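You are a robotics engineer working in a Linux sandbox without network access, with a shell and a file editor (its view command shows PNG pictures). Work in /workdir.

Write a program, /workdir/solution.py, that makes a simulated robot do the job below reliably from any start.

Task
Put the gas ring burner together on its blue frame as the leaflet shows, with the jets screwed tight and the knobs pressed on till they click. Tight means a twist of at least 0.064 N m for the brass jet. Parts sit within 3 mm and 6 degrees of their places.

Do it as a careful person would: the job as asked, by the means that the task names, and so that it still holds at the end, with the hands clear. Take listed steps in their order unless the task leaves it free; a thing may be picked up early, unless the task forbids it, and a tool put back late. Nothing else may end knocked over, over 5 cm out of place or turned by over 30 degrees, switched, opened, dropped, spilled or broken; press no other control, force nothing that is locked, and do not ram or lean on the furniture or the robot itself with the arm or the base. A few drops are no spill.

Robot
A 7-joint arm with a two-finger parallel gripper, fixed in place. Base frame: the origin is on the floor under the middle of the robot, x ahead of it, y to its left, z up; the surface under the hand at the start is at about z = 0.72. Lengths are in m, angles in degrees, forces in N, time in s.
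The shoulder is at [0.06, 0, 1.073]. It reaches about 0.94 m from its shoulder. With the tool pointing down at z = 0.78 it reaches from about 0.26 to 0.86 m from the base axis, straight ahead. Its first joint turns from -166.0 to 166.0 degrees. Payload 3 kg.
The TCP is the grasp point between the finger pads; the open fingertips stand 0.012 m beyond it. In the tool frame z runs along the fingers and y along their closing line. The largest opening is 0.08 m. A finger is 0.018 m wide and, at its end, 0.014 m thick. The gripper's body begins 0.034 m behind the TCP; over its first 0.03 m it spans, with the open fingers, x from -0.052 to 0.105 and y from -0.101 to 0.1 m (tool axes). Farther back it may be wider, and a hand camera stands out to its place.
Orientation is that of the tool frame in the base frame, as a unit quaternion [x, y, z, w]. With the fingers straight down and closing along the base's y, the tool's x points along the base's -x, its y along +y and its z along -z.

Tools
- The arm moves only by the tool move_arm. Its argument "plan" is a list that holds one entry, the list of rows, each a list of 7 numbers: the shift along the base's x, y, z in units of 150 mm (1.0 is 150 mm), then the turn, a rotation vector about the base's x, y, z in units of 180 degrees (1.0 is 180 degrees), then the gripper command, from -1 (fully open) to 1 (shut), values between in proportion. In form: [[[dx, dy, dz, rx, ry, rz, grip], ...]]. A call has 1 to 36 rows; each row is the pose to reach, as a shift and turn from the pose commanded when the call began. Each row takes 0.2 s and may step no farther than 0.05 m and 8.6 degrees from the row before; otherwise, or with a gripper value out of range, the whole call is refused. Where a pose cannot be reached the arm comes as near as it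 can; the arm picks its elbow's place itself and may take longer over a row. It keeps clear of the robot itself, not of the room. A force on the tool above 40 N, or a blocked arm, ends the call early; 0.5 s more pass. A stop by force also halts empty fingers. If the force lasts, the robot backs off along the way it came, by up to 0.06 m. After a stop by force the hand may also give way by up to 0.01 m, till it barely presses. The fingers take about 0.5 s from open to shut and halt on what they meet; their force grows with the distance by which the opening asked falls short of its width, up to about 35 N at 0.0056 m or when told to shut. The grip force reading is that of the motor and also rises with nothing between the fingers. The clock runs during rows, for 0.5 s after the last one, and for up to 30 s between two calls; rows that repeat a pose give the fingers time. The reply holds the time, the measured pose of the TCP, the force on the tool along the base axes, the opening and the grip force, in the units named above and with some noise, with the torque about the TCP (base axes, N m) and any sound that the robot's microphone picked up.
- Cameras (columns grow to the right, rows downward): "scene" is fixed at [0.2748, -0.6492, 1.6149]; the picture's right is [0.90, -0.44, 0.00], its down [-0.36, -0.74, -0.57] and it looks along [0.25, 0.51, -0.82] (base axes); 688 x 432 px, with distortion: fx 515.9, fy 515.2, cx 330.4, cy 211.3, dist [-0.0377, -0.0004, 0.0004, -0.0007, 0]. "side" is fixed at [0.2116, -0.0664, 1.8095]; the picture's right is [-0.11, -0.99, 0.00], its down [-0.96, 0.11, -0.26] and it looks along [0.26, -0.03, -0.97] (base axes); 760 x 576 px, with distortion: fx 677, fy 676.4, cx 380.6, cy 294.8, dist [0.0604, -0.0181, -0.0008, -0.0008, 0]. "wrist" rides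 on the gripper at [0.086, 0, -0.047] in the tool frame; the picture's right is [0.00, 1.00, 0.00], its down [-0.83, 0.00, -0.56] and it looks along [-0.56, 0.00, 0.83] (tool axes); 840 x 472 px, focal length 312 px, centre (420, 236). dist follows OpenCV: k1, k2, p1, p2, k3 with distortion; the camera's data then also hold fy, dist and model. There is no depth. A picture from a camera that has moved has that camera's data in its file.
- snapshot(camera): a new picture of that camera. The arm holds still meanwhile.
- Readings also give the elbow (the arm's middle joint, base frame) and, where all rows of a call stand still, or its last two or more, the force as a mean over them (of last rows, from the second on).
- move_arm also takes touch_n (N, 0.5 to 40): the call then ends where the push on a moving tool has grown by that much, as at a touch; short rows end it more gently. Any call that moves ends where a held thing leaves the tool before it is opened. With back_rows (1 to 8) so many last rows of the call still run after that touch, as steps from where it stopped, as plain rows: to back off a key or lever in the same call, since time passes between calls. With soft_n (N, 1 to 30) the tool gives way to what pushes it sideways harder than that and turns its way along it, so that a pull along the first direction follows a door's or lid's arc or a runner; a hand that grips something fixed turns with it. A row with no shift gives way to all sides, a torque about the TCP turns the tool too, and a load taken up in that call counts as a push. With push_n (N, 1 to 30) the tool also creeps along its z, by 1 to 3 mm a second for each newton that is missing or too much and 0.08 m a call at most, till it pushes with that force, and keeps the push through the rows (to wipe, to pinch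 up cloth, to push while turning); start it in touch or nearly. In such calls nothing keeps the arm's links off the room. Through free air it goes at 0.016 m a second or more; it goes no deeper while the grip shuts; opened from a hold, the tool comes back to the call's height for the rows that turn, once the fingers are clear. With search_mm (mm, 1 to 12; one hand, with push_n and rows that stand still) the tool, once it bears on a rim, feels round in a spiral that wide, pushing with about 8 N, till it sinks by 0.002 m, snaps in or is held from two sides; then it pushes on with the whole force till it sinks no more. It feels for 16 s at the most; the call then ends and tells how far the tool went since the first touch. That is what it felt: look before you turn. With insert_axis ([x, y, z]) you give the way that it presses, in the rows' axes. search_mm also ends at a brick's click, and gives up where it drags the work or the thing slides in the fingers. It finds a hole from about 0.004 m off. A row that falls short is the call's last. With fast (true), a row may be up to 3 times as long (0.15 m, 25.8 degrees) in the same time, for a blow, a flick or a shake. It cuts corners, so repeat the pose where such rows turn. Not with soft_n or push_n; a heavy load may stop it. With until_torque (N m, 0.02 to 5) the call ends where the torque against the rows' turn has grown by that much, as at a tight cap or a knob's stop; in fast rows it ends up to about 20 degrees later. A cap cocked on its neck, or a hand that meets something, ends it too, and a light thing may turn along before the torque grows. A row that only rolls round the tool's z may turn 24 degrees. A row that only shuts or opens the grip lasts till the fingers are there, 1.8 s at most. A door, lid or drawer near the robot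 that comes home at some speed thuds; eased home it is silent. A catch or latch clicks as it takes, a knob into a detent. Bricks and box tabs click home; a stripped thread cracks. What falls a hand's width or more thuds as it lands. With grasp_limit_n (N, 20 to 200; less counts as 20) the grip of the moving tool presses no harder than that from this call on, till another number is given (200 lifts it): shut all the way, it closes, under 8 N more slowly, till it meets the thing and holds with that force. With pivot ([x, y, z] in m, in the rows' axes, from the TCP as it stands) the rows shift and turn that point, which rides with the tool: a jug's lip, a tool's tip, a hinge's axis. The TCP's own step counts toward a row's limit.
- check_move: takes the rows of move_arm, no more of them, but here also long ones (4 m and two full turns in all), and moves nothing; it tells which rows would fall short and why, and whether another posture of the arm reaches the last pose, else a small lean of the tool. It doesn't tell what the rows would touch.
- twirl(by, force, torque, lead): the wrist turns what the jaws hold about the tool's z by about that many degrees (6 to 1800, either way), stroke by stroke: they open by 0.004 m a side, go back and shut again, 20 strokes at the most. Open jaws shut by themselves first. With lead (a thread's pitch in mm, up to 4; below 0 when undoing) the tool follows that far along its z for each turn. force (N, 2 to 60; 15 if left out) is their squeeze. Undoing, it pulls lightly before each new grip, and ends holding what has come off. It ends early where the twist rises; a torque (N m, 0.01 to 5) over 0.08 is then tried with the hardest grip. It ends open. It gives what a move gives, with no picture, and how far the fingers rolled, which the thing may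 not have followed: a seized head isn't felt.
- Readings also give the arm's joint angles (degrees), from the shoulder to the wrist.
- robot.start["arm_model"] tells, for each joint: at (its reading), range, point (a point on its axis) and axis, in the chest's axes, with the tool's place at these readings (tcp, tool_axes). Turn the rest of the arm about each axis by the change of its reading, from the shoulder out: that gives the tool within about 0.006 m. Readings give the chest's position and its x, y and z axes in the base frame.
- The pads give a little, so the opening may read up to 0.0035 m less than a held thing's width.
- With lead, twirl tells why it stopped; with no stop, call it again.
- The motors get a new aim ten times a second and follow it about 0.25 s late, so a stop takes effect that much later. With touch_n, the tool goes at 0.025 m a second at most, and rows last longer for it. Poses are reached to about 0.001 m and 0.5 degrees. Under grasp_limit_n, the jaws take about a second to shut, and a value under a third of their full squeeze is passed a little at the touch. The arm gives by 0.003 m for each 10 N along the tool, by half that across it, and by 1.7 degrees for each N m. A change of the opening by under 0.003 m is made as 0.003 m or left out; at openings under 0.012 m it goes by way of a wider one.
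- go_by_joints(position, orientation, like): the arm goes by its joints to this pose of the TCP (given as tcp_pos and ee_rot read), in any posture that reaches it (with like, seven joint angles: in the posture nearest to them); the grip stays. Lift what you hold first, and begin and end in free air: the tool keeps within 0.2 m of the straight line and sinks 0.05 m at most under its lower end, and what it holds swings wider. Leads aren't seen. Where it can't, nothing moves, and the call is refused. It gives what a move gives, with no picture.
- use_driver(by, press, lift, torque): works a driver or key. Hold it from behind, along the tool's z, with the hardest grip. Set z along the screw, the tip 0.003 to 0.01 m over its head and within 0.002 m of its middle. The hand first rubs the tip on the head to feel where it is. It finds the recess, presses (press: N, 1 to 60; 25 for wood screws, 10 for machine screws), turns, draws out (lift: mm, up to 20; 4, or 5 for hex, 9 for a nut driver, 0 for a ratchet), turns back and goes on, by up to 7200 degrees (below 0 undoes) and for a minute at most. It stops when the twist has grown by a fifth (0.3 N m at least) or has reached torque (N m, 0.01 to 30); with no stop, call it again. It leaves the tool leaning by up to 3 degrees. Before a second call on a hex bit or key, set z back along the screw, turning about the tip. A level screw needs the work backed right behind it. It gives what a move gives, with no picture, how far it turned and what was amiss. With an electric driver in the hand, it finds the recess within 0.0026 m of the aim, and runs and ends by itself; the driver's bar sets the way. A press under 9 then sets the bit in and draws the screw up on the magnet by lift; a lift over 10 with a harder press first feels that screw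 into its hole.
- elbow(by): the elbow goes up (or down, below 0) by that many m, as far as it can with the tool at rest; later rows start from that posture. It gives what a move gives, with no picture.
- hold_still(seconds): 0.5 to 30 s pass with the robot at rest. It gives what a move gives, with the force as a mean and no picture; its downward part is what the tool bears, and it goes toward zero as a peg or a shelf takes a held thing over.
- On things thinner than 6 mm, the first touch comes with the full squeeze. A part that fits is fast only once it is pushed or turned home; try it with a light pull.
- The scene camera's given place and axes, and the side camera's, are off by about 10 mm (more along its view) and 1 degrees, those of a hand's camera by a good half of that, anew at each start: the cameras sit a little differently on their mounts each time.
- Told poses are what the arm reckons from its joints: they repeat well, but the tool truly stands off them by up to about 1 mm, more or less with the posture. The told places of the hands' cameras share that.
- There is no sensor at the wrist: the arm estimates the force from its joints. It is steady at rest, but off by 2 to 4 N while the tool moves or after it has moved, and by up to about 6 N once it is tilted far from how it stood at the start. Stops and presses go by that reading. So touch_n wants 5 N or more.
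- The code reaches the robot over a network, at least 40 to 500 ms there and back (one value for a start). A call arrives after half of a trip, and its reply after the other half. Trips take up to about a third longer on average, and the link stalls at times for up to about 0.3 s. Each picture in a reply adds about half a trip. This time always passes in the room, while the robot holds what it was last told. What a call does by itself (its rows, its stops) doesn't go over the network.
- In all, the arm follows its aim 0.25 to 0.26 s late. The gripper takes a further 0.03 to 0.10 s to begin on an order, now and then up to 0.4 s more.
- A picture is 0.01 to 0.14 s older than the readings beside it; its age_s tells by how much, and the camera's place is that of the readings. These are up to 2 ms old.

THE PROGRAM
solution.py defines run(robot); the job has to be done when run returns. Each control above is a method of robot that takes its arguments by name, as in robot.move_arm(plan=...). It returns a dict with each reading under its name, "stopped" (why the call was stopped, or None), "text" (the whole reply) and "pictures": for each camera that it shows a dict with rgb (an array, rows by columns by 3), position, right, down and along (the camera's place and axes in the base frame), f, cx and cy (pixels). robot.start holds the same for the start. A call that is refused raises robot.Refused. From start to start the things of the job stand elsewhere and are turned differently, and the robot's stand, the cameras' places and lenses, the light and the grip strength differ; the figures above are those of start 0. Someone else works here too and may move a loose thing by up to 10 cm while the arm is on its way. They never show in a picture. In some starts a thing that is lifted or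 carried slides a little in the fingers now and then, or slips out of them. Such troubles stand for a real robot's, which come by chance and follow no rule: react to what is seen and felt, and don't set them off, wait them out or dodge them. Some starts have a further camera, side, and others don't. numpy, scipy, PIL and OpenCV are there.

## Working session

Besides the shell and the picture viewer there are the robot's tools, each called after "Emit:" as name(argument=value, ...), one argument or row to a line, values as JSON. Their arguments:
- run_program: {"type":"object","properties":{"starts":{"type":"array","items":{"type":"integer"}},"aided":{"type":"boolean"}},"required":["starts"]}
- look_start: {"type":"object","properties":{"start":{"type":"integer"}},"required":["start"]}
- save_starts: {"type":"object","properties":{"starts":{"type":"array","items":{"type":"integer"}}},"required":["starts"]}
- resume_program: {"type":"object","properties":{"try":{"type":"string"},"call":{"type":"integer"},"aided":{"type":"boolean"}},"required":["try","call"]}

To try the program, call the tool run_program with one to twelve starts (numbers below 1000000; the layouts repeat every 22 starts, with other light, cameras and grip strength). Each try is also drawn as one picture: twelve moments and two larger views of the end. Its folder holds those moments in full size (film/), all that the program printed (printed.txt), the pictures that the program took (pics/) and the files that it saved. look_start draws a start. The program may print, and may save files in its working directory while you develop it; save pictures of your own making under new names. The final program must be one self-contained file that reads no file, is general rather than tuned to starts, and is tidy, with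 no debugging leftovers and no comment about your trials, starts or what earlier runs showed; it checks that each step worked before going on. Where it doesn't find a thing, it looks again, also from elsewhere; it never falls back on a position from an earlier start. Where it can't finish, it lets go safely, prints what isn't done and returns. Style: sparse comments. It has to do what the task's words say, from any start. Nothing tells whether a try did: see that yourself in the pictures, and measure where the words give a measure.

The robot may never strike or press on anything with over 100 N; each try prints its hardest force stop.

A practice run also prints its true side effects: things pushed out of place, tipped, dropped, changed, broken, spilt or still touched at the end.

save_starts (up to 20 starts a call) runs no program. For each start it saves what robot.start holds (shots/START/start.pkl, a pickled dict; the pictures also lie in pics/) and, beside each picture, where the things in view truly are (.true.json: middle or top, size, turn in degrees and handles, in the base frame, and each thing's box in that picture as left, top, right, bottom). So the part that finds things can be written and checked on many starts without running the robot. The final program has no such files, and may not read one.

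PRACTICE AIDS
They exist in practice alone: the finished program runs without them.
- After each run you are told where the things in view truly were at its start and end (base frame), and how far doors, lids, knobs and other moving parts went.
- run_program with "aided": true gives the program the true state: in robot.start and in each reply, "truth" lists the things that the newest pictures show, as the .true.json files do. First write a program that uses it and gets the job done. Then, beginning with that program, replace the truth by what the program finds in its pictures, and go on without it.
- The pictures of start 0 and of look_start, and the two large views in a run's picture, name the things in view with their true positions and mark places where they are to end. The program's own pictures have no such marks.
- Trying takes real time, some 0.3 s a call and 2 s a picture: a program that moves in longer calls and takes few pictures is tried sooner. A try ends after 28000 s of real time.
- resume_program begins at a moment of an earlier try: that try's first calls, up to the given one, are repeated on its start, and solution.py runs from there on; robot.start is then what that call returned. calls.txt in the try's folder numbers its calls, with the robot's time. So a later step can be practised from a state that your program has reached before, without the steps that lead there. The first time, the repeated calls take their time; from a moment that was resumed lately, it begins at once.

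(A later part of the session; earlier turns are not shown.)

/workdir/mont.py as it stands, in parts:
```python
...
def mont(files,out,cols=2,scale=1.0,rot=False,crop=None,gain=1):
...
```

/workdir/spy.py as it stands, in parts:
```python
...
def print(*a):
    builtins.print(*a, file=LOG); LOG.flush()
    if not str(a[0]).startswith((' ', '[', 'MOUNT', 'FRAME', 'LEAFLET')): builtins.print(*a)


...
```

Emit:
run_program(
  starts=[1000,1001,1002,1003,1004,1005,1006,1007,1008,1009,1010],
)

```text
start 1000: the program ran to its end; ended at 1170 s after 405 calls; force stops 0; side effects: none; picture: runs/023_start1000/film.png
truly, at the start (base frame, m): air sleeve middle [0.581, -0.361, 0.738], turned -69.0 degrees; air sleeve middle [0.478, -0.298, 0.738], turned -142.0 degrees; air sleeve middle [0.393, -0.161, 0.738], turned 126.0 degrees; outer burner ring middle [0.57, 0.151, 0.732], turned -97.0 degrees; inner burner head middle [0.389, -0.018, 0.732], turned -137.0 degrees; large brass crown middle [0.715, 0.359, 0.728], turned 95.0 degrees; small brass crown middle [0.714, 0.074, 0.728], turned -160.0 degrees; pan support middle [0.682, -0.296, 0.768], turned -8.0 degrees; pan support middle [0.676, -0.34, 0.768], turned -8.0 degrees; pan support middle [0.669, -0.383, 0.768], turned -8.0 degrees; pan support middle [0.663, -0.427, 0.768], turned -8.0 degrees; brass jet middle [0.461, -0.127, 0.727], turned -61.0 degrees; brass jet middle [0.813, -0.302, 0.727], turned 17.0 degrees; brass jet middle [0.385, -0.354, 0.727], turned 165.0 degrees; red valve knob middle [0.37, 0.086, 0.731], turned 18.0 degrees; red valve knob middle [0.443, 0.344, 0.731], turned -65.0 degrees
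truly, at the end (base frame, m): air sleeve middle [0.649, -0.016, 0.76], turned -38.0 degrees; air sleeve middle [0.649, -0.142, 0.76], turned -127.0 degrees; air sleeve middle [0.65, -0.08, 0.76], turned 141.0 degrees; outer burner ring middle [0.649, -0.08, 0.781], turned -90.0 degrees; inner burner head middle [0.65, -0.08, 0.781], turned -136.0 degrees; large brass crown middle [0.649, -0.081, 0.795], turned 50.0 degrees; small brass crown middle [0.65, -0.08, 0.795], turned -176.0 degrees; pan support middle [0.707, -0.022, 0.783], turned 45.0 degrees; pan support middle [0.708, -0.138, 0.783], turned -45.0 degrees; pan support middle [0.592, -0.022, 0.783], turned 135.0 degrees; pan support middle [0.592, -0.138, 0.783], turned -135.0 degrees; brass jet middle [0.649, -0.143, 0.757], turned -23.0 degrees; brass jet middle [0.649, -0.017, 0.757], turned 171.0 degrees; brass jet middle [0.649, -0.08, 0.757], turned -8.0 degrees; red valve knob middle [0.52, -0.116, 0.765], turned 1.0 degrees; red valve knob middle [0.52, -0.044, 0.765], turned -110.0 degrees
The burner is assembled.

start 1001: the program ran to its end; ended at 1088 s after 423 calls; force stops 1, the hardest at 44 N; side effects: none; picture: runs/023_start1001/film.png
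truly, at the start (base frame, m): air sleeve middle [0.374, -0.497, 0.738], turned 177.0 degrees; air sleeve middle [0.627, -0.433, 0.738], turned -42.0 degrees; air sleeve middle [0.539, -0.485, 0.738], turned 122.0 degrees; outer burner ring middle [0.572, 0.026, 0.732], turned -88.0 degrees; inner burner head middle [0.722, -0.009, 0.732], turned 85.0 degrees; large brass crown middle [0.633, 0.265, 0.728], turned -163.0 degrees; small brass crown middle [0.73, 0.071, 0.728], turned 74.0 degrees; pan support middle [0.712, -0.366, 0.768], turned -3.0 degrees; pan support middle [0.71, -0.41, 0.768], turned -3.0 degrees; pan support middle [0.707, -0.454, 0.768], turned -3.0 degrees; pan support middle [0.705, -0.497, 0.768], turned -3.0 degrees; brass jet middle [0.528, -0.32, 0.727], turned -169.0 degrees; brass jet middle [0.562, -0.388, 0.727], turned 5.0 degrees; brass jet middle [0.417, -0.272, 0.727], turned -121.0 degrees; red valve knob middle [0.391, -0.055, 0.731], turned -176.0 degrees; red valve knob middle [0.5, 0.161, 0.731], turned -166.0 degrees
truly, at the end (base frame, m): air sleeve middle [0.649, -0.181, 0.76], turned -138.0 degrees; air sleeve middle [0.649, -0.118, 0.76], turned -46.0 degrees; air sleeve middle [0.648, -0.244, 0.76], turned 152.0 degrees; outer burner ring middle [0.649, -0.181, 0.781], turned -91.0 degrees; inner burner head middle [0.649, -0.181, 0.781], turned 71.0 degrees; large brass crown middle [0.648, -0.181, 0.795], turned 152.0 degrees; small brass crown middle [0.65, -0.182, 0.795], turned 44.0 degrees; pan support middle [0.707, -0.123, 0.783], turned 45.0 degrees; pan support middle [0.706, -0.239, 0.783], turned -46.0 degrees; pan support middle [0.591, -0.122, 0.783], turned 134.0 degrees; pan support middle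 [0.59, -0.238, 0.783], turned -136.0 degrees; brass jet middle [0.649, -0.118, 0.757], turned 171.0 degrees; red valve knob middle [0.519, -0.216, 0.765], turned 150.0 degrees; red valve knob middle [0.52, -0.144, 0.765], turned 164.0 degrees; burner frame middle [0.624, -0.18, 0.743], turned -90.0 degrees; leaflet middle [0.889, -0.18, 0.841], turned -90.0 degrees
Trying again: the jet is not where it was
The burner is assembled.

start 1002: the program ran to its end; ended at 1292 s after 459 calls; force stops 0; side effects: none; picture: runs/023_start1002/film.png
truly, at the start (base frame, m): air sleeve middle [0.426, -0.429, 0.738], turned 152.0 degrees; air sleeve middle [0.535, -0.439, 0.738], turned 44.0 degrees; air sleeve middle [0.425, -0.181, 0.738], turned 157.0 degrees; outer burner ring middle [0.576, 0.126, 0.732], turned -77.0 degrees; inner burner head middle [0.723, 0.054, 0.732], turned 101.0 degrees; large brass crown middle [0.576, 0.347, 0.728], turned 156.0 degrees; small brass crown middle [0.855, 0.218, 0.728], turned -22.0 degrees; pan support middle [0.636, -0.302, 0.768], turned 8.0 degrees; pan support middle [0.642, -0.346, 0.768], turned 8.0 degrees; pan support middle [0.648, -0.39, 0.768], turned 8.0 degrees; pan support middle [0.653, -0.433, 0.768], turned 8.0 degrees; brass jet middle [0.461, -0.069, 0.727], turned -154.0 degrees; brass jet middle [0.419, -0.228, 0.727], turned -169.0 degrees; brass jet middle [0.409, -0.321, 0.727], turned 68.0 degrees; red valve knob middle [0.335, 0.005, 0.731], turned -104.0 degrees; red valve knob middle [0.791, 0.128, 0.731], turned 73.0 degrees
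truly, at the end (base frame, m): air sleeve middle [0.65, -0.193, 0.76], turned -148.0 degrees; air sleeve middle [0.65, -0.067, 0.76], turned 90.0 degrees; air sleeve middle [0.649, -0.13, 0.76], turned 174.0 degrees; outer burner ring middle [0.65, -0.13, 0.781], turned -90.0 degrees; inner burner head middle [0.65, -0.13, 0.781], turned 56.0 degrees; large brass crown middle [0.649, -0.13, 0.795], turned 95.0 degrees; small brass crown middle [0.649, -0.13, 0.795], turned -52.0 degrees; pan support middle [0.708, -0.072, 0.783], turned 45.0 degrees; pan support middle [0.708, -0.188, 0.783], turned -45.0 degrees; pan support middle [0.592, -0.072, 0.783], turned 135.0 degrees; pan support middle [0.592, -0.188, 0.783], turned -135.0 degrees; brass jet middle [0.65, -0.067, 0.757], turned -8.0 degrees; brass jet middle [0.65, -0.193, 0.757], turned -1.0 degrees; brass jet middle [0.65, -0.13, 0.757], turned -8.0 degrees; red valve knob middle [0.521, -0.166, 0.765], turned 136.0 degrees; red valve knob middle [0.521, -0.094, 0.765], turned 117.0 degrees
Trying again: the arm was stopped: stopped in row 4: the held thing left the tool; the commanded pose is now the measured one
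The burner is assembled.

start 1003: the program ran to its end; ended at 1051 s after 398 calls; force stops 1, the hardest at 52 N; side effects: none; picture: runs/023_start1003/film.png
truly, at the start (base frame, m): air sleeve middle [0.817, -0.223, 0.738], turned 104.0 degrees; air sleeve middle [0.688, -0.07, 0.738], turned -104.0 degrees; air sleeve middle [0.4, -0.017, 0.738], turned -43.0 degrees; outer burner ring middle [0.59, 0.278, 0.732], turned -90.0 degrees; inner burner head middle [0.728, 0.237, 0.732], turned 87.0 degrees; large brass crown middle [0.673, 0.489, 0.728], turned -23.0 degrees; small brass crown middle [0.798, 0.336, 0.729], turned 110.0 degrees; pan support middle [0.635, -0.136, 0.768], turned -4.0 degrees; pan support middle [0.632, -0.18, 0.768], turned -4.0 degrees; pan support middle [0.629, -0.224, 0.768], turned -4.0 degrees; pan support middle [0.626, -0.267, 0.768], turned -4.0 degrees; brass jet middle [0.44, -0.109, 0.727], turned -23.0 degrees; brass jet middle [0.436, -0.27, 0.727], turned -109.0 degrees; brass jet middle [0.434, 0.147, 0.727], turned 178.0 degrees; red valve knob middle [0.464, 0.406, 0.731], turned -100.0 degrees; red valve knob middle [0.401, 0.366, 0.731], turned 66.0 degrees
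truly, at the end (base frame, m): air sleeve middle [0.65, 0.132, 0.76], turned 106.0 degrees; air sleeve middle [0.651, 0.006, 0.76], turned -104.0 degrees; air sleeve middle [0.651, 0.07, 0.76], turned -28.0 degrees; outer burner ring middle [0.651, 0.069, 0.781], turned -90.0 degrees; inner burner head middle [0.651, 0.07, 0.781], turned 83.0 degrees; large brass crown middle [0.65, 0.07, 0.795], turned -53.0 degrees; small brass crown middle [0.65, 0.07, 0.795], turned 154.0 degrees; pan support middle [0.708, 0.128, 0.783], turned 45.0 degrees; pan support middle [0.709, 0.012, 0.783], turned -45.0 degrees; pan support middle [0.592, 0.128, 0.783], turned 135.0 degrees; pan support middle [0.593, 0.012, 0.783], turned -135.0 degrees; brass jet middle [0.65, 0.07, 0.757], turned -114.0 degrees; brass jet middle [0.65, 0.133, 0.757], turned 7.0 degrees; red valve knob middle [0.521, 0.105, 0.765], turned -148.0 degrees; red valve knob middle [0.521, 0.033, 0.765], turned 22.0 degrees; burner frame middle [0.626, 0.07, 0.743], turned -90.0 degrees
The burner is assembled.

start 1004: the program ran to its end; ended at 1279 s after 467 calls; force stops 1, the hardest at 40 N; side effects: none; picture: runs/023_start1004/film.png
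truly, at the start (base frame, m): air sleeve middle [0.577, -0.429, 0.738], turned -87.0 degrees; air sleeve middle [0.434, -0.226, 0.738], turned -112.0 degrees; air sleeve middle [0.75, -0.498, 0.738], turned 47.0 degrees; outer burner ring middle [0.581, 0.037, 0.732], turned -85.0 degrees; inner burner head middle [0.717, 0.021, 0.732], turned -1.0 degrees; large brass crown middle [0.636, 0.266, 0.728], turned 88.0 degrees; small brass crown middle [0.827, 0.155, 0.728], turned -152.0 degrees; pan support middle [0.657, -0.349, 0.768], turned 0.0 degrees; pan support middle [0.657, -0.393, 0.768], turned 0.0 degrees; pan support middle [0.657, -0.437, 0.768], turned 0.0 degrees; pan support middle [0.657, -0.481, 0.768], turned 0.0 degrees; brass jet middle [0.743, -0.372, 0.727], turned -25.0 degrees; brass jet middle [0.798, -0.443, 0.727], turned 80.0 degrees; brass jet middle [0.548, -0.544, 0.727], turned 153.0 degrees; red valve knob middle [0.451, 0.285, 0.731], turned 107.0 degrees; red valve knob middle [0.411, -0.142, 0.731], turned 128.0 degrees
truly, at the end (base frame, m): air sleeve middle [0.649, -0.242, 0.76], turned -103.0 degrees; air sleeve middle [0.649, -0.18, 0.76], turned -97.0 degrees; air sleeve middle [0.65, -0.117, 0.76], turned -73.0 degrees; outer burner ring middle [0.649, -0.179, 0.781], turned -90.0 degrees; inner burner head middle [0.649, -0.18, 0.781], turned 3.0 degrees; large brass crown middle [0.649, -0.18, 0.795], turned 13.0 degrees; small brass crown middle [0.649, -0.18, 0.795], turned 177.0 degrees; pan support middle [0.707, -0.238, 0.783], turned -45.0 degrees; pan support middle [0.591, -0.121, 0.783], turned 135.0 degrees; pan support middle [0.59, -0.238, 0.783], turned -136.0 degrees; pan support middle [0.708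, -0.122, 0.783], turned 45.0 degrees; brass jet middle [0.649, -0.243, 0.757], turned -55.0 degrees; brass jet middle [0.649, -0.117, 0.757], turned -8.0 degrees; brass jet middle [0.649, -0.18, 0.757], turned -24.0 degrees; red valve knob middle [0.52, -0.143, 0.765], turned 60.0 degrees; red valve knob middle [0.52, -0.215, 0.765], turned 118.0 degrees
Trying again: the arm was stopped: stopped in row 5: the held thing left the tool; the commanded pose is now the measured one
The burner is assembled.

start 1005: the program ran to its end; ended at 1196 s after 439 calls; force stops 0; side effects: none; picture: runs/023_start1005/film.png
truly, at the start (base frame, m): air sleeve middle [0.801, -0.293, 0.738], turned 143.0 degrees; air sleeve middle [0.541, -0.231, 0.738], turned 144.0 degrees; air sleeve middle [0.784, -0.222, 0.738], turned 54.0 degrees; outer burner ring middle [0.409, 0.289, 0.732], turned 167.0 degrees; inner burner head middle [0.689, 0.227, 0.732], turned 68.0 degrees; large brass crown middle [0.721, 0.509, 0.728], turned 1.0 degrees; small brass crown middle [0.584, 0.308, 0.728], turned 172.0 degrees; pan support middle [0.652, -0.088, 0.768], turned -13.0 degrees; pan support middle [0.643, -0.131, 0.768], turned -13.0 degrees; pan support middle [0.633, -0.173, 0.768], turned -13.0 degrees; pan support middle [0.623, -0.216, 0.768], turned -13.0 degrees; brass jet middle [0.44, 0.05, 0.727], turned -128.0 degrees; brass jet middle [0.451, -0.037, 0.727], turned -143.0 degrees; brass jet middle [0.422, -0.153, 0.727], turned -42.0 degrees; red valve knob middle [0.634, 0.381, 0.731], turned -177.0 degrees; red valve knob middle [0.38, 0.504, 0.731], turned -95.0 degrees
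truly, at the end (base frame, m): air sleeve middle [0.649, 0.133, 0.76], turned 172.0 degrees; air sleeve middle [0.649, 0.07, 0.76], turned 113.0 degrees; air sleeve middle [0.65, 0.007, 0.76], turned 100.0 degrees; outer burner ring middle [0.649, 0.07, 0.781], turned 91.0 degrees; inner burner head middle [0.65, 0.07, 0.781], turned 69.0 degrees; large brass crown middle [0.648, 0.071, 0.795], turned -59.0 degrees; small brass crown middle [0.65, 0.07, 0.795], turned 157.0 degrees; pan support middle [0.591, 0.127, 0.783], turned 135.0 degrees; pan support middle [0.707, 0.128, 0.783], turned 45.0 degrees; pan support middle [0.708, 0.013, 0.783], turned -45.0 degrees; pan support middle [0.592, 0.012, 0.783], turned -135.0 degrees; brass jet middle [0.65, 0.007, 0.757], turned -158.0 degrees; brass jet middle [0.649, 0.133, 0.757], turned 6.0 degrees; brass jet middle [0.649, 0.07, 0.757], turned -112.0 degrees; red valve knob middle [0.52, 0.105, 0.765], turned 138.0 degrees; red valve knob middle [0.52, 0.033, 0.765], turned -152.0 degrees
Trying again: the arm has got into an awkward posture
The burner is assembled.

start 1006: the program ran to its end; ended at 1241 s after 440 calls; force stops 0; side effects: none; picture: runs/023_start1006/film.png
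truly, at the start (base frame, m): air sleeve middle [0.54, -0.471, 0.738], turned 126.0 degrees; air sleeve middle [0.554, -0.318, 0.738], turned -82.0 degrees; air sleeve middle [0.74, -0.41, 0.738], turned 152.0 degrees; outer burner ring middle [0.582, 0.089, 0.732], turned -91.0 degrees; inner burner head middle [0.408, 0.091, 0.732], turned -29.0 degrees; large brass crown middle [0.731, 0.31, 0.728], turned -106.0 degrees; small brass crown middle [0.822, 0.136, 0.728], turned -133.0 degrees; pan support middle [0.642, -0.289, 0.768], turned 0.0 degrees; pan support middle [0.642, -0.333, 0.768], turned 0.0 degrees; pan support middle [0.642, -0.377, 0.768], turned 0.0 degrees; pan support middle [0.642, -0.421, 0.768], turned 0.0 degrees; brass jet middle [0.423, -0.326, 0.727], turned -29.0 degrees; brass jet middle [0.48, -0.403, 0.727], turned -134.0 degrees; brass jet middle [0.755, -0.481, 0.727], turned 168.0 degrees; red valve knob middle [0.726, 0.138, 0.731], turned -113.0 degrees; red valve knob middle [0.519, 0.379, 0.731], turned -39.0 degrees
truly, at the end (base frame, m): air sleeve middle [0.649, -0.193, 0.76], turned 165.0 degrees; air sleeve middle [0.65, -0.13, 0.76], turned -52.0 degrees; air sleeve middle [0.65, -0.067, 0.76], turned 16.0 degrees; outer burner ring middle [0.649, -0.13, 0.781], turned -91.0 degrees; inner burner head middle [0.649, -0.13, 0.781], turned -44.0 degrees; large brass crown middle [0.649, -0.131, 0.795], turned -151.0 degrees; small brass crown middle [0.65, -0.13, 0.795], turned -43.0 degrees; pan support middle [0.708, -0.072, 0.783], turned 45.0 degrees; pan support middle [0.707, -0.187, 0.783], turned -45.0 degrees; pan support middle [0.592, -0.072, 0.783], turned 134.0 degrees; pan support middle [0.592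, -0.188, 0.783], turned -136.0 degrees; brass jet middle [0.649, -0.13, 0.757], turned 172.0 degrees; brass jet middle [0.649, -0.193, 0.757], turned 3.0 degrees; brass jet middle [0.65, -0.067, 0.757], turned -8.0 degrees; red valve knob middle [0.52, -0.094, 0.765], turned -127.0 degrees; red valve knob middle [0.52, -0.166, 0.765], turned -133.0 degrees
Trying again: the jet is not where it was
The burner is assembled.

start 1007: the program ran to its end; ended at 1161 s after 420 calls; force stops 1, the hardest at 47 N; side effects: none; picture: runs/023_start1007/film.png
truly, at the start (base frame, m): air sleeve middle [0.45, 0.109, 0.738], turned -98.0 degrees; air sleeve middle [0.614, 0.044, 0.738], turned 84.0 degrees; air sleeve middle [0.732, 0.109, 0.738], turned -6.0 degrees; outer burner ring middle [0.406, 0.51, 0.732], turned -48.0 degrees; inner burner head middle [0.3, 0.264, 0.732], turned -107.0 degrees; large brass crown middle [0.366, 0.779, 0.728], turned -19.0 degrees; small brass crown middle [0.493, 0.684, 0.728], turned -39.0 degrees; pan support middle [0.707, 0.322, 0.768], turned 37.0 degrees; pan support middle [0.733, 0.287, 0.768], turned 37.0 degrees; pan support middle [0.76, 0.252, 0.768], turned 37.0 degrees; pan support middle [0.786, 0.217, 0.768], turned 37.0 degrees; brass jet middle [0.34, 0.345, 0.727], turned -180.0 degrees; brass jet middle [0.436, 0.274, 0.727], turned -81.0 degrees; brass jet middle [0.514, 0.174, 0.727], turned 63.0 degrees; red valve knob middle [0.165, 0.516, 0.731], turned 164.0 degrees; red valve knob middle [0.253, 0.615, 0.731], turned -127.0 degrees
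truly, at the end (base frame, m): air sleeve middle [0.587, 0.403, 0.76], turned -68.0 degrees; air sleeve middle [0.632, 0.359, 0.76], turned 67.0 degrees; air sleeve middle [0.542, 0.447, 0.76], turned 22.0 degrees; outer burner ring middle [0.587, 0.403, 0.781], turned -44.0 degrees; inner burner head middle [0.587, 0.404, 0.781], turned -121.0 degrees; large brass crown middle [0.586, 0.404, 0.795], turned -78.0 degrees; small brass crown middle [0.588, 0.403, 0.795], turned -39.0 degrees; pan support middle [0.587, 0.486, 0.783], turned 90.0 degrees; pan support middle [0.67, 0.403, 0.783], turned 0.0 degrees; pan support middle [0.505, 0.403, 0.783], turned 180.0 degrees; pan support middle [0.588, 0.321, 0.783], turned -90.0 degrees; brass jet middle [0.587, 0.403, 0.757], turned 36.0 degrees; brass jet middle [0.632, 0.359, 0.757], turned -7.0 degrees; brass jet middle [0.543, 0.448, 0.757], turned 37.0 degrees; red valve knob middle [0.521, 0.287, 0.765], turned 119.0 degrees; red valve knob middle [0.471, 0.337, 0.765], turned -159.0 degrees
The burner is assembled.

start 1008: the program ran to its end; ended at 1300 s after 417 calls; force stops 0; side effects: none; picture: runs/023_start1008/film.png
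truly, at the start (base frame, m): air sleeve middle [0.39, -0.103, 0.738], turned 33.0 degrees; air sleeve middle [0.421, -0.318, 0.738], turned -90.0 degrees; air sleeve middle [0.581, -0.356, 0.738], turned 122.0 degrees; outer burner ring middle [0.578, 0.083, 0.732], turned -90.0 degrees; inner burner head middle [0.729, 0.049, 0.732], turned 87.0 degrees; large brass crown middle [0.476, 0.307, 0.728], turned 66.0 degrees; small brass crown middle [0.903, 0.111, 0.728], turned 131.0 degrees; pan support middle [0.667, -0.3, 0.768], turned 0.0 degrees; pan support middle [0.667, -0.344, 0.768], turned 0.0 degrees; pan support middle [0.667, -0.388, 0.768], turned 0.0 degrees; pan support middle [0.668, -0.432, 0.768], turned 0.0 degrees; brass jet middle [0.752, -0.312, 0.727], turned 159.0 degrees; brass jet middle [0.389, -0.173, 0.727], turned -27.0 degrees; brass jet middle [0.535, -0.347, 0.727], turned -151.0 degrees; red valve knob middle [0.827, 0.094, 0.731], turned -2.0 degrees; red valve knob middle [0.378, 0.107, 0.731], turned -161.0 degrees
truly, at the end (base frame, m): air sleeve middle [0.649, -0.129, 0.76], turned 47.0 degrees; air sleeve middle [0.648, -0.192, 0.76], turned -105.0 degrees; air sleeve middle [0.649, -0.066, 0.76], turned 137.0 degrees; outer burner ring middle [0.649, -0.129, 0.781], turned -91.0 degrees; inner burner head middle [0.648, -0.13, 0.781], turned 72.0 degrees; large brass crown middle [0.649, -0.129, 0.795], turned 21.0 degrees; small brass crown middle [0.649, -0.129, 0.795], turned -4.0 degrees; pan support middle [0.707, -0.072, 0.783], turned 45.0 degrees; pan support middle [0.706, -0.188, 0.783], turned -45.0 degrees; pan support middle [0.591, -0.07, 0.783], turned 135.0 degrees; pan support middle [0.59,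 -0.187, 0.783], turned -135.0 degrees; brass jet middle [0.649, -0.066, 0.757], turned -9.0 degrees; brass jet middle [0.648, -0.129, 0.757], turned 172.0 degrees; brass jet middle [0.648, -0.192, 0.757], turned -61.0 degrees; red valve knob middle [0.52, -0.093, 0.765], turned 58.0 degrees; red valve knob middle [0.519, -0.165, 0.765], turned 170.0 degrees
The burner is assembled.

start 1009: the program ran to its end; ended at 1203 s after 428 calls; force stops 0; side effects: none; picture: runs/023_start1009/film.png
truly, at the start (base frame, m): air sleeve middle [0.507, -0.42, 0.738], turned 166.0 degrees; air sleeve middle [0.453, -0.214, 0.738], turned 75.0 degrees; air sleeve middle [0.553, -0.437, 0.738], turned -175.0 degrees; outer burner ring middle [0.571, -0.064, 0.732], turned -89.0 degrees; inner burner head middle [0.725, -0.116, 0.732], turned 77.0 degrees; large brass crown middle [0.75, 0.156, 0.728], turned 88.0 degrees; small brass crown middle [0.725, -0.022, 0.729], turned 125.0 degrees; pan support middle [0.651, -0.435, 0.768], turned -2.0 degrees; pan support middle [0.65, -0.479, 0.768], turned -2.0 degrees; pan support middle [0.648, -0.523, 0.768], turned -2.0 degrees; pan support middle [0.647, -0.567, 0.768], turned -2.0 degrees; brass jet middle [0.374, -0.47, 0.727], turned 139.0 degrees; brass jet middle [0.763, -0.467, 0.727], turned 89.0 degrees; brass jet middle [0.402, -0.536, 0.727], turned -162.0 degrees; red valve knob middle [0.42, 0.115, 0.731], turned 26.0 degrees; red valve knob middle [0.579, 0.086, 0.731], turned 27.0 degrees
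truly, at the end (base frame, m): air sleeve middle [0.65, -0.343, 0.76], turned 150.0 degrees; air sleeve middle [0.65, -0.28, 0.76], turned 103.0 degrees; air sleeve middle [0.65, -0.218, 0.76], turned -161.0 degrees; outer burner ring middle [0.65, -0.281, 0.781], turned -90.0 degrees; inner burner head middle [0.65, -0.281, 0.781], turned 56.0 degrees; large brass crown middle [0.649, -0.281, 0.795], turned 42.0 degrees; small brass crown middle [0.651, -0.281, 0.795], turned 110.0 degrees; pan support middle [0.708, -0.223, 0.783], turned 45.0 degrees; pan support middle [0.708, -0.338, 0.783], turned -45.0 degrees; pan support middle [0.592, -0.222, 0.783], turned 135.0 degrees; pan support middle [0.592, -0.338, 0.783], turned -135.0 degrees; brass jet middle [0.65, -0.28, 0.757], turned -23.0 degrees; brass jet middle [0.65, -0.217, 0.757], turned -24.0 degrees; brass jet middle [0.65, -0.343, 0.757], turned -76.0 degrees; red valve knob middle [0.521, -0.316, 0.765], turned -34.0 degrees; red valve knob middle [0.521, -0.244, 0.765], turned -18.0 degrees
The burner is assembled.

start 1010: the program ran to its end; ended at 1213 s after 448 calls; force stops 0; side effects: none; picture: runs/023_start1010/film.png
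truly, at the start (base frame, m): air sleeve middle [0.362, -0.306, 0.738], turned 4.0 degrees; air sleeve middle [0.493, -0.31, 0.738], turned -145.0 degrees; air sleeve middle [0.339, -0.171, 0.738], turned -122.0 degrees; outer burner ring middle [0.573, 0.091, 0.732], turned -89.0 degrees; inner burner head middle [0.716, 0.064, 0.732], turned 167.0 degrees; large brass crown middle [0.748, 0.302, 0.728], turned -95.0 degrees; small brass crown middle [0.53, 0.269, 0.728], turned 165.0 degrees; pan support middle [0.638, -0.29, 0.768], turned -13.0 degrees; pan support middle [0.628, -0.332, 0.768], turned -13.0 degrees; pan support middle [0.618, -0.375, 0.768], turned -13.0 degrees; pan support middle [0.608, -0.418, 0.768], turned -13.0 degrees; brass jet middle [0.46, -0.049, 0.727], turned 180.0 degrees; brass jet middle [0.483, -0.434, 0.727], turned -157.0 degrees; brass jet middle [0.464, -0.175, 0.727], turned -167.0 degrees; red valve knob middle [0.437, 0.103, 0.731], turned -69.0 degrees; red valve knob middle [0.337, 0.257, 0.731], turned -168.0 degrees
truly, at the end (base frame, m): air sleeve middle [0.65, -0.193, 0.76], turned 65.0 degrees; air sleeve middle [0.65, -0.067, 0.76], turned -116.0 degrees; air sleeve middle [0.65, -0.13, 0.76], turned -90.0 degrees; outer burner ring middle [0.65, -0.13, 0.781], turned -90.0 degrees; inner burner head middle [0.651, -0.13, 0.781], turned 152.0 degrees; large brass crown middle [0.649, -0.13, 0.795], turned -142.0 degrees; small brass crown middle [0.651, -0.13, 0.795], turned 135.0 degrees; pan support middle [0.708, -0.072, 0.783], turned 45.0 degrees; pan support middle [0.709, -0.187, 0.783], turned -45.0 degrees; pan support middle [0.592, -0.072, 0.783], turned 135.0 degrees; pan support middle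 [0.593, -0.189, 0.783], turned -135.0 degrees; brass jet middle [0.65, -0.13, 0.757], turned -8.0 degrees; brass jet middle [0.65, -0.067, 0.757], turned -8.0 degrees; brass jet middle [0.65, -0.193, 0.757], turned 2.0 degrees; red valve knob middle [0.521, -0.094, 0.765], turned -84.0 degrees; red valve knob middle [0.521, -0.166, 0.765], turned 148.0 degrees
Trying again: the inner head did not come up: stopped in row 5: the held thing left the tool; the commanded pose is now the measured one
The burner is assembled.
```

```bash
cd /workdir; ls runs/023_start1003; head -c 1500 runs/023_start1003/calls.txt; echo; grep -n -i "stop\|snap\|heard" runs/023_start1003/calls.txt | cut -c1-220 | head -40
```

```text
calls.txt
film
film.png
pics
printed.txt
solution.py
1 3.1 s move_arm
2 3.2 s snapshot
3 6.5 s move_arm
4 6.6 s snapshot
5 9.6 s move_arm
6 9.6 s snapshot
7 15.2 s move_arm
8 15.3 s snapshot
9 18.0 s move_arm
10 18.0 s snapshot
11 22.2 s move_arm
12 22.2 s snapshot
13 26.8 s move_arm
14 26.8 s snapshot
15 31.1 s move_arm
16 31.2 s snapshot
17 32.4 s move_arm
18 32.5 s snapshot
19 44.8 s move_arm
20 44.8 s snapshot
21 49.0 s move_arm
22 49.0 s snapshot
23 53.1 s move_arm
24 53.2 s snapshot
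25 67.0 s move_arm
26 67.1 s snapshot
27 71.1 s move_arm
28 71.2 s snapshot
29 73.4 s move_arm
30 74.4 s move_arm
31 76.0 s move_arm
32 81.6 s move_arm
33 81.7 s snapshot
34 83.8 s move_arm
35 84.6 s move_arm
36 86.2 s move_arm
37 89.3 s move_arm
38 89.4 s snapshot
39 91.2 s move_arm
40 91.3 s snapshot
41 93.5 s move_arm
42 94.5 s move_arm
43 96.1 s move_arm
44 100.1 s move_arm
45 100.2 s snapshot
46 101.7 s move_arm
47 103.0 s move_arm
48 103.8 s move_arm
49 105.6 s move_arm
50 105.7 s snapshot
51 109.0 s move_arm
52 111.2 s move_arm
53 119.0 s twirl
54 123.8 s move_arm
55 131.4 s twirl
56 136.2 s move_arm
57 143.7 s twirl
58 148.5 s move_arm
59 156.3 s twirl
60 161.1 s move_arm
61 168.6 s twirl
62 173.4 s move_arm
63 180.9 s twirl
64 185.7 s move_arm
65 193.2 s twirl
66 198.0 s move_arm
67 205.5 s twirl
68 210.2 s move_arm
69 217.8 s twirl
70 222.6 s move_arm
71 230.1 s twirl
72 234.8 s move_arm
73 242.7 s twirl
74 247.4 s move_arm
75 261.0 s twirl
76 265.4 s move_arm
77 267.0 s move_arm
78 267.1 s snapshot
79 274.6 s move_arm
80 274.7 s sna
2:2 3.2 s snapshot
4:4 6.6 s snapshot
6:6 9.6 s snapshot
8:8 15.3 s snapshot
10:10 18.0 s snapshot
12:12 22.2 s snapshot
14:14 26.8 s snapshot
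16:16 31.2 s snapshot
18:18 32.5 s snapshot
20:20 44.8 s snapshot
22:22 49.0 s snapshot
24:24 53.2 s snapshot
26:26 67.1 s snapshot
28:28 71.2 s snapshot
33:33 81.7 s snapshot
38:38 89.4 s snapshot
40:40 91.3 s snapshot
45:45 100.2 s snapshot
50:50 105.7 s snapshot
78:78 267.1 s snapshot
80:80 274.7 s snapshot
82:82 277.9 s snapshot
87:87 286.2 s snapshot
93:93 304.2 s snapshot
95:95 307.9 s snapshot
100:100 317.4 s snapshot
105:105 325.4 s snapshot
108:108 328.5 s snapshot
113:113 337.7 s snapshot
118:118 343.5 s snapshot
146:146 504.2 s snapshot
148:148 512.1 s snapshot
150:150 515.1 s snapshot
155:155 526.7 s snapshot
160:160 535.1 s snapshot
162:162 536.9 s snapshot
167:167 546.9 s snapshot
172:172 552.4 s snapshot
200:200 716.3 s snapshot
202:202 720.5 s snapshot
```

View /workdir/runs/023_start1001/film.png

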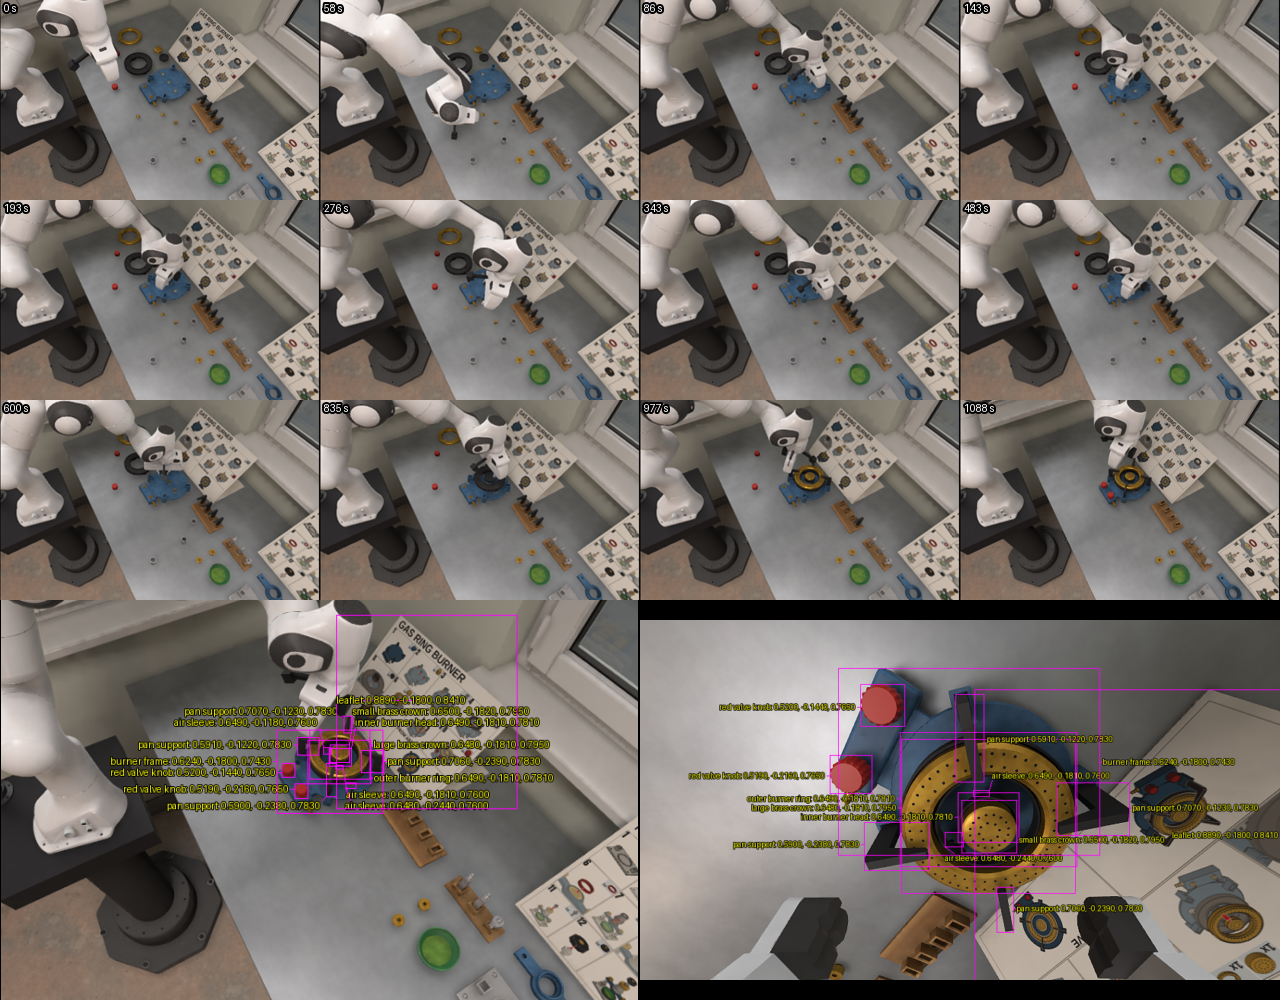

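```bash
cd /workdir; for d in runs/021_* runs/022_*; do grep -B1 -i -E "force (on|above|limit)|40 N|force stop|stopped in row [0-9]+: (a |the )?force" $d/texts.txt | cut -c1-420 | sed "s|^|${d#runs/} |"; done | head -20; cat runs/02[12]_*/texts.txt | grep -o -E "stopped[^;|]*" | sed -E 's/[0-9.]+/N/g' | sort | uniq -c | sort -rn | head -20
```

```text
021_start14 #41 move_arm {'plan': 5, 'touch_n': 7}
021_start14    clock: 88.7 | tcp_pos: [0.6512, -0.1796, 0.7659] | ee_rot: [-0.002, 1.0, 0.0, 0.003] | ft_force: [-0.4, 0.1, 1.2] | moment: [0.02, 0.0, 0.01] | opening: 0.0132 | grip_force: 35.0 | joint angles: [-17.9, 39.6, 1.0, 110.4, -0.9, 29.7, -16.5] | stopped in row 4: the force on the tool changed by as much as was asked; the commanded pose now lies on the row's line, as far along as the tool got
021_start14 --
021_start14 #114 move_arm {'plan': 5, 'touch_n': 7}
021_start14    clock: 374.6 | tcp_pos: [0.651, -0.243, 0.7667] | ee_rot: [0.262, 0.965, 0.0, 0.002] | ft_force: [-0.1, -0.8, 1.5] | moment: [0.08, -0.02, -0.04] | opening: 0.0132 | grip_force: 35.1 | joint angles: [-20.8, 42.2, -1.6, 105.1, 2.1, 32.5, 6.6] | stopped in row 4: the force on the tool changed by as much as was asked; the commanded pose now lies on the row's line, as far along as the tool got
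021_start14 --
021_start14 #216 move_arm {'plan': 5, 'touch_n': 7}
021_start14    clock: 734.1 | tcp_pos: [0.6517, -0.1165, 0.7663] | ee_rot: [-0.131, 0.991, 0.0, 0.003] | ft_force: [0.5, -0.3, 2.3] | moment: [0.05, -0.05, -0.03] | opening: 0.0132 | grip_force: 35.0 | joint angles: [-25.3, 39.0, 13.4, 113.4, -17.1, 29.1, -14.7] | stopped in row 4: the force on the tool changed by as much as was asked; the commanded pose now lies on the row's line, as far along as the tool got
021_start14 --
021_start14 #285 move_arm {'plan': 7, 'touch_n': 7}
021_start14    clock: 968.5 | tcp_pos: [0.4838, -0.3869, 0.791] | ee_rot: [0.365, 0.931, -0.001, 0.002] | ft_force: [-1.1, -0.1, 0.3] | mean force: [-0.97, -0.35, 0.77] | moment: [0.1, -0.23, 0.02] | opening: 0.008 | grip_force: 34.8 | joint angles: [-32.9, 31.7, -8.8, 121.1, 10.1, 27.7, -6.6] | stopped in row 7: the force on the tool changed by as much as was asked; the commanded pose now lies on the row's line, as far along as
021_start14 --
021_start14 #300 move_arm {'plan': 9, 'touch_n': 7}
021_start14    clock: 1002.6 | tcp_pos: [0.6522, -0.117, 0.7739] | ee_rot: [-0.13, 0.976, -0.025, -0.173] | ft_force: [-0.1, -0.8, 0.5] | moment: [0.1, -0.06, -0.22] | opening: 0.0243 | grip_force: 34.8 | joint angles: [-11.4, 44.0, 2.6, 96.8, -11.9, 58.2, -16.4] | stopped in row 9: the force on the tool changed by as much as was asked; the commanded pose now lies on the row's line, as far along as the tool got
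021_start14 --
021_start14 #321 move_arm {'plan': 6, 'touch_n': 7}
021_start14    clock: 1039.0 | tcp_pos: [0.6194, -0.1255, 0.7893] | ee_rot: [-0.257, 0.966, -0.001, 0.005] | ft_force: [0.5, 0.1, -4.5] | moment: [0.19, 0.12, -0.07] | opening: 0.0347 | grip_force: 34.6 | joint angles: [-28.4, 32.5, 14.6, 121.1, -16.7, 27.6, -30.9] | stopped in row 6: the force on the tool changed by as much as was asked; the commanded pose now lies on the row's line, as far along as the tool got
021_start14 --
021_start14 #349 move_arm {'plan': 5, 'touch_n': 7}
021_start14    clock: 1089.2 | tcp_pos: [0.6522, -0.18, 0.8072] | ee_rot: [0.001, 1.0, 0.001, 0.012] | ft_force: [-0.6, -0.1, 0.7] | moment: [0.05, -0.04, -0.04] | opening: 0.047 | grip_force: 35.8 | joint angles: [-25.8, 34.7, 8.8, 112.2, -8.4, 32.4, -11.4] | stopped in row 5: the force on the tool changed by as much as was asked; the commanded pose now lies on the row's line, as far along as the tool got
    222 stopped in row N: the force on the tool changed by as much as was asked
     51 stopped: the twist at the wrist rose to the torque asked for
     39 stopped in row N: it sank and bears again, or is held from two sides
      3 stopped in row N: the held thing left the tool
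      3 stopped in row N: the force on the tool passed its limit at N N (the readings are from after the stop)
```

```bash
cd /workdir; cat > jv.py <<'EOF'
import sys,glob,os,cv2,numpy as np
from dev import mont
ims=[]
for run in sys.argv[1:]:
    d=glob.glob(f'/workdir/runs/{run}')[0]
    calls=[l.split() for l in open(d+'/calls.txt')]
    snaps=[int(c[0]) for c in calls if c[-1]=='snapshot']
    fs=sorted([f for f in glob.glob(d+'/pics/*.png') if int(os.path.basename(f).split('_')[0])>0],key=lambda f:int(os.path.basename(f).split('_')[0]))
    f=dict(zip(snaps,fs[len(fs)-len(snaps):]))
    tw=[int(c[0]) for c in calls if c[-1]=='twirl']
    ends=[a for a,b in zip(tw,tw[1:]+[10**6]) if b-a>2]
    print(run,'twirl series',[(sum(1 for t in tw if p<t<=e)) for p,e in zip([0]+ends,ends)])
    for e in ends:
        n=min(s for s in snaps if s>e); im=np.ascontiguousarray(cv2.imread(f[n])[90:400,170:670]); cv2.putText(im,f'{run} {n}',(4,16),0,.55,(0,255,255),1); ims.append(im)
mont(ims,'/workdir/v/m.png',3,1.0,gain=1.2)
EOF
python jv.py 023_start1001 023_start1003
```

```text
023_start1001 twirl series [12, 13, 12]
023_start1003 twirl series [12, 12, 12]
```

View /workdir/v/m.png

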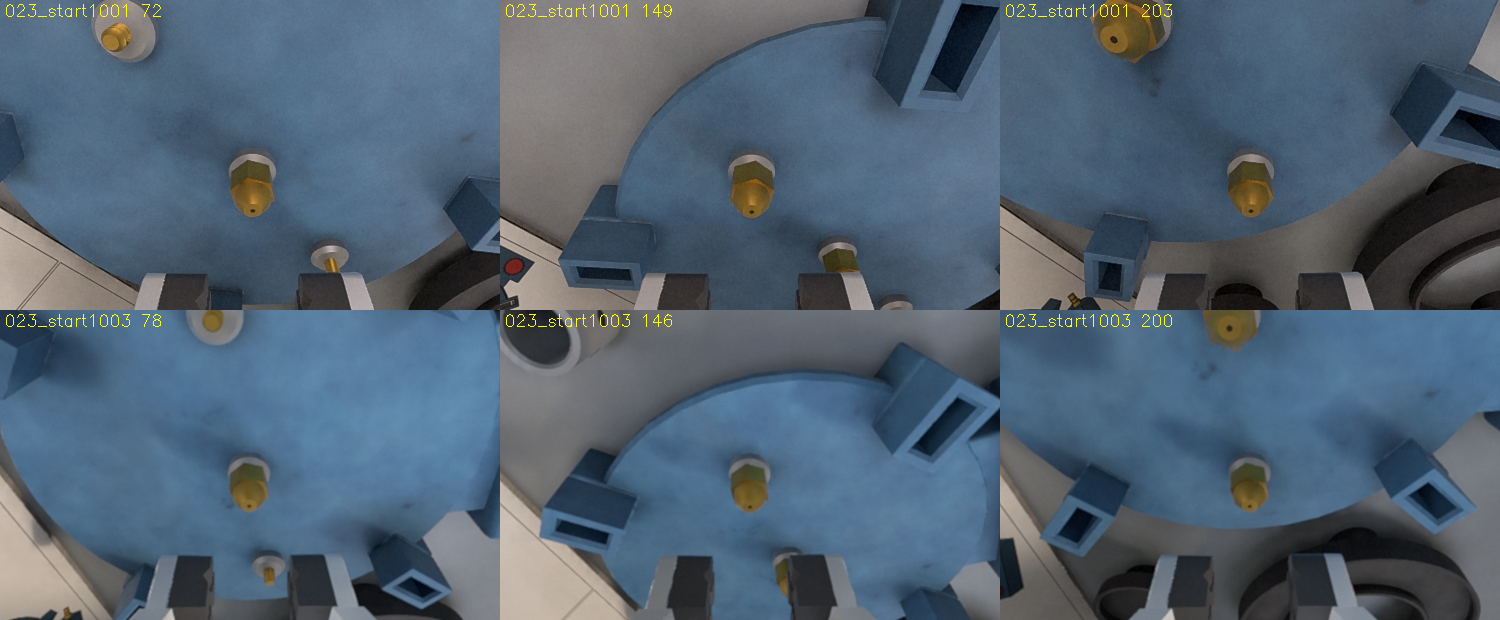

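```bash
cd /workdir; for d in runs/021_* runs/022_*; do grep -B7 -A2 "passed its limit" $d/texts.txt | sed -E 's/ee_rot[^|]*\| //; s/joint angles[^|]*\| //; s/moment[^|]*\| //' | cut -c1-330 | sed "s|^|${d#runs/} |"; done
```

```text
021_start23 #430 move_arm {'plan': 6}
021_start23    clock: 1168.3 | tcp_pos: [0.5176, -0.0432, 0.8271] | ft_force: [-0.4, -0.4, 0.6] | mean force: [-0.65, -0.27, 0.66] | opening: 0.0429 | grip_force: 0.0 | joint angles: [1.6, 13.5, -6.3, 145.1, 4.3, 21.3, -23.5]
021_start23 #431 snapshot {'camera': 'wrist'}
021_start23    taken
021_start23 #432 move_arm {'plan': 6}
021_start23    clock: 1170.6 | tcp_pos: [0.5207, -0.0441, 0.8081] | ft_force: [-1.4, -1.7, 1.6] | mean force: [-1.24, -1.65, 1.87] | opening: 0.0058 | grip_force: 0.1 | joint angles: [5.1, 17.3, -9.2, 143.7, 7.5, 19.6, -5.2]
021_start23 #433 move_arm {'plan': 16, 'touch_n': 38}
021_start23    clock: 1173.7 | tcp_pos: [0.521, -0.0445, 0.7887] | ft_force: [-0.5, -1.0, 4.6] | opening: 0.0058 | grip_force: 0.0 | heard: snap | stops so far: 1, the hardest at 42 N | stopped in row 13: the force on the tool passed its limit at 42 N (the readings are from after the stop); the commanded pose is now the measured one
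021_start23 #434 move_arm {'plan': 4}
021_start23    clock: 1175.1 | tcp_pos: [0.52, -0.0444, 0.8373] | ft_force: [1.5, -1.2, 0.1] | mean force: [0.65, -1.02, 0.06] | opening: 0.0058 | grip_force: 0.0 | stops so far: 1, the hardest at 42 N
021_start24 #359 move_arm {'plan': 7}
021_start24    clock: 980.1 | tcp_pos: [0.5152, -0.2163, 0.8271] | ft_force: [1.3, 0.4, -1.0] | mean force: [1.3, 0.46, -0.63] | opening: 0.0424 | grip_force: 0.1 | joint angles: [-13.6, 18.7, -10.8, 136.6, 8.2, 24.9, -16.1]
021_start24 #360 snapshot {'camera': 'wrist'}
021_start24    taken
021_start24 #361 move_arm {'plan': 8}
021_start24    clock: 982.8 | tcp_pos: [0.5195, -0.2155, 0.8079] | ft_force: [1.6, -0.5, -0.6] | mean force: [1.12, -0.54, -0.52] | opening: 0.007 | grip_force: 0.2 | joint angles: [-21.0, 21.7, -3.7, 135.3, 3.4, 23.1, -47.3]
021_start24 #362 move_arm {'plan': 16, 'touch_n': 38}
021_start24    clock: 986.0 | tcp_pos: [0.5204, -0.2156, 0.7883] | ft_force: [-1.7, -0.6, 4.3] | opening: 0.007 | grip_force: 0.0 | heard: snap | stops so far: 1, the hardest at 43 N | stopped in row 14: the force on the tool passed its limit at 43 N (the readings are from after the stop); the commanded pose is now the measured one
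021_start24 #363 move_arm {'plan': 4}
021_start24    clock: 987.5 | tcp_pos: [0.5185, -0.215, 0.8378] | ft_force: [0.0, 0.9, 0.2] | mean force: [-0.01, 0.91, 0.85] | opening: 0.007 | grip_force: 0.0 | stops so far: 1, the hardest at 43 N
022_start37 #434 move_arm {'plan': 6}
022_start37    clock: 1179.7 | tcp_pos: [0.5173, 0.1069, 0.8279] | ft_force: [1.6, -0.3, -1.1] | mean force: [1.5, -0.23, -0.92] | opening: 0.0433 | grip_force: 0.1 | joint angles: [7.8, 14.5, 4.9, 143.1, -2.3, 22.5, -0.2]
022_start37 #435 snapshot {'camera': 'wrist'}
022_start37    taken
022_start37 #436 move_arm {'plan': 3}
022_start37    clock: 1181.5 | tcp_pos: [0.5216, 0.1067, 0.8085] | ft_force: [0.3, -0.5, -0.2] | mean force: [0.53, -0.41, -0.55] | opening: 0.0067 | grip_force: 0.0 | joint angles: [9.0, 18.1, 3.4, 141.9, -4.1, 19.8, 2.8]
022_start37 #437 move_arm {'plan': 16, 'touch_n': 38}
022_start37    clock: 1184.7 | tcp_pos: [0.5223, 0.1068, 0.7888] | ft_force: [-0.1, -1.5, 1.8] | opening: 0.0067 | grip_force: 0.0 | heard: snap | stops so far: 1, the hardest at 42 N | stopped in row 13: the force on the tool passed its limit at 42 N (the readings are from after the stop); the commanded pose is now the measured one
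022_start37 #438 move_arm {'plan': 4}
022_start37    clock: 1186.1 | tcp_pos: [0.5214, 0.1066, 0.8381] | ft_force: [0.8, 0.8, 0.6] | mean force: [0.72, 0.64, 0.99] | opening: 0.0067 | grip_force: 0.1 | stops so far: 1, the hardest at 42 N
```

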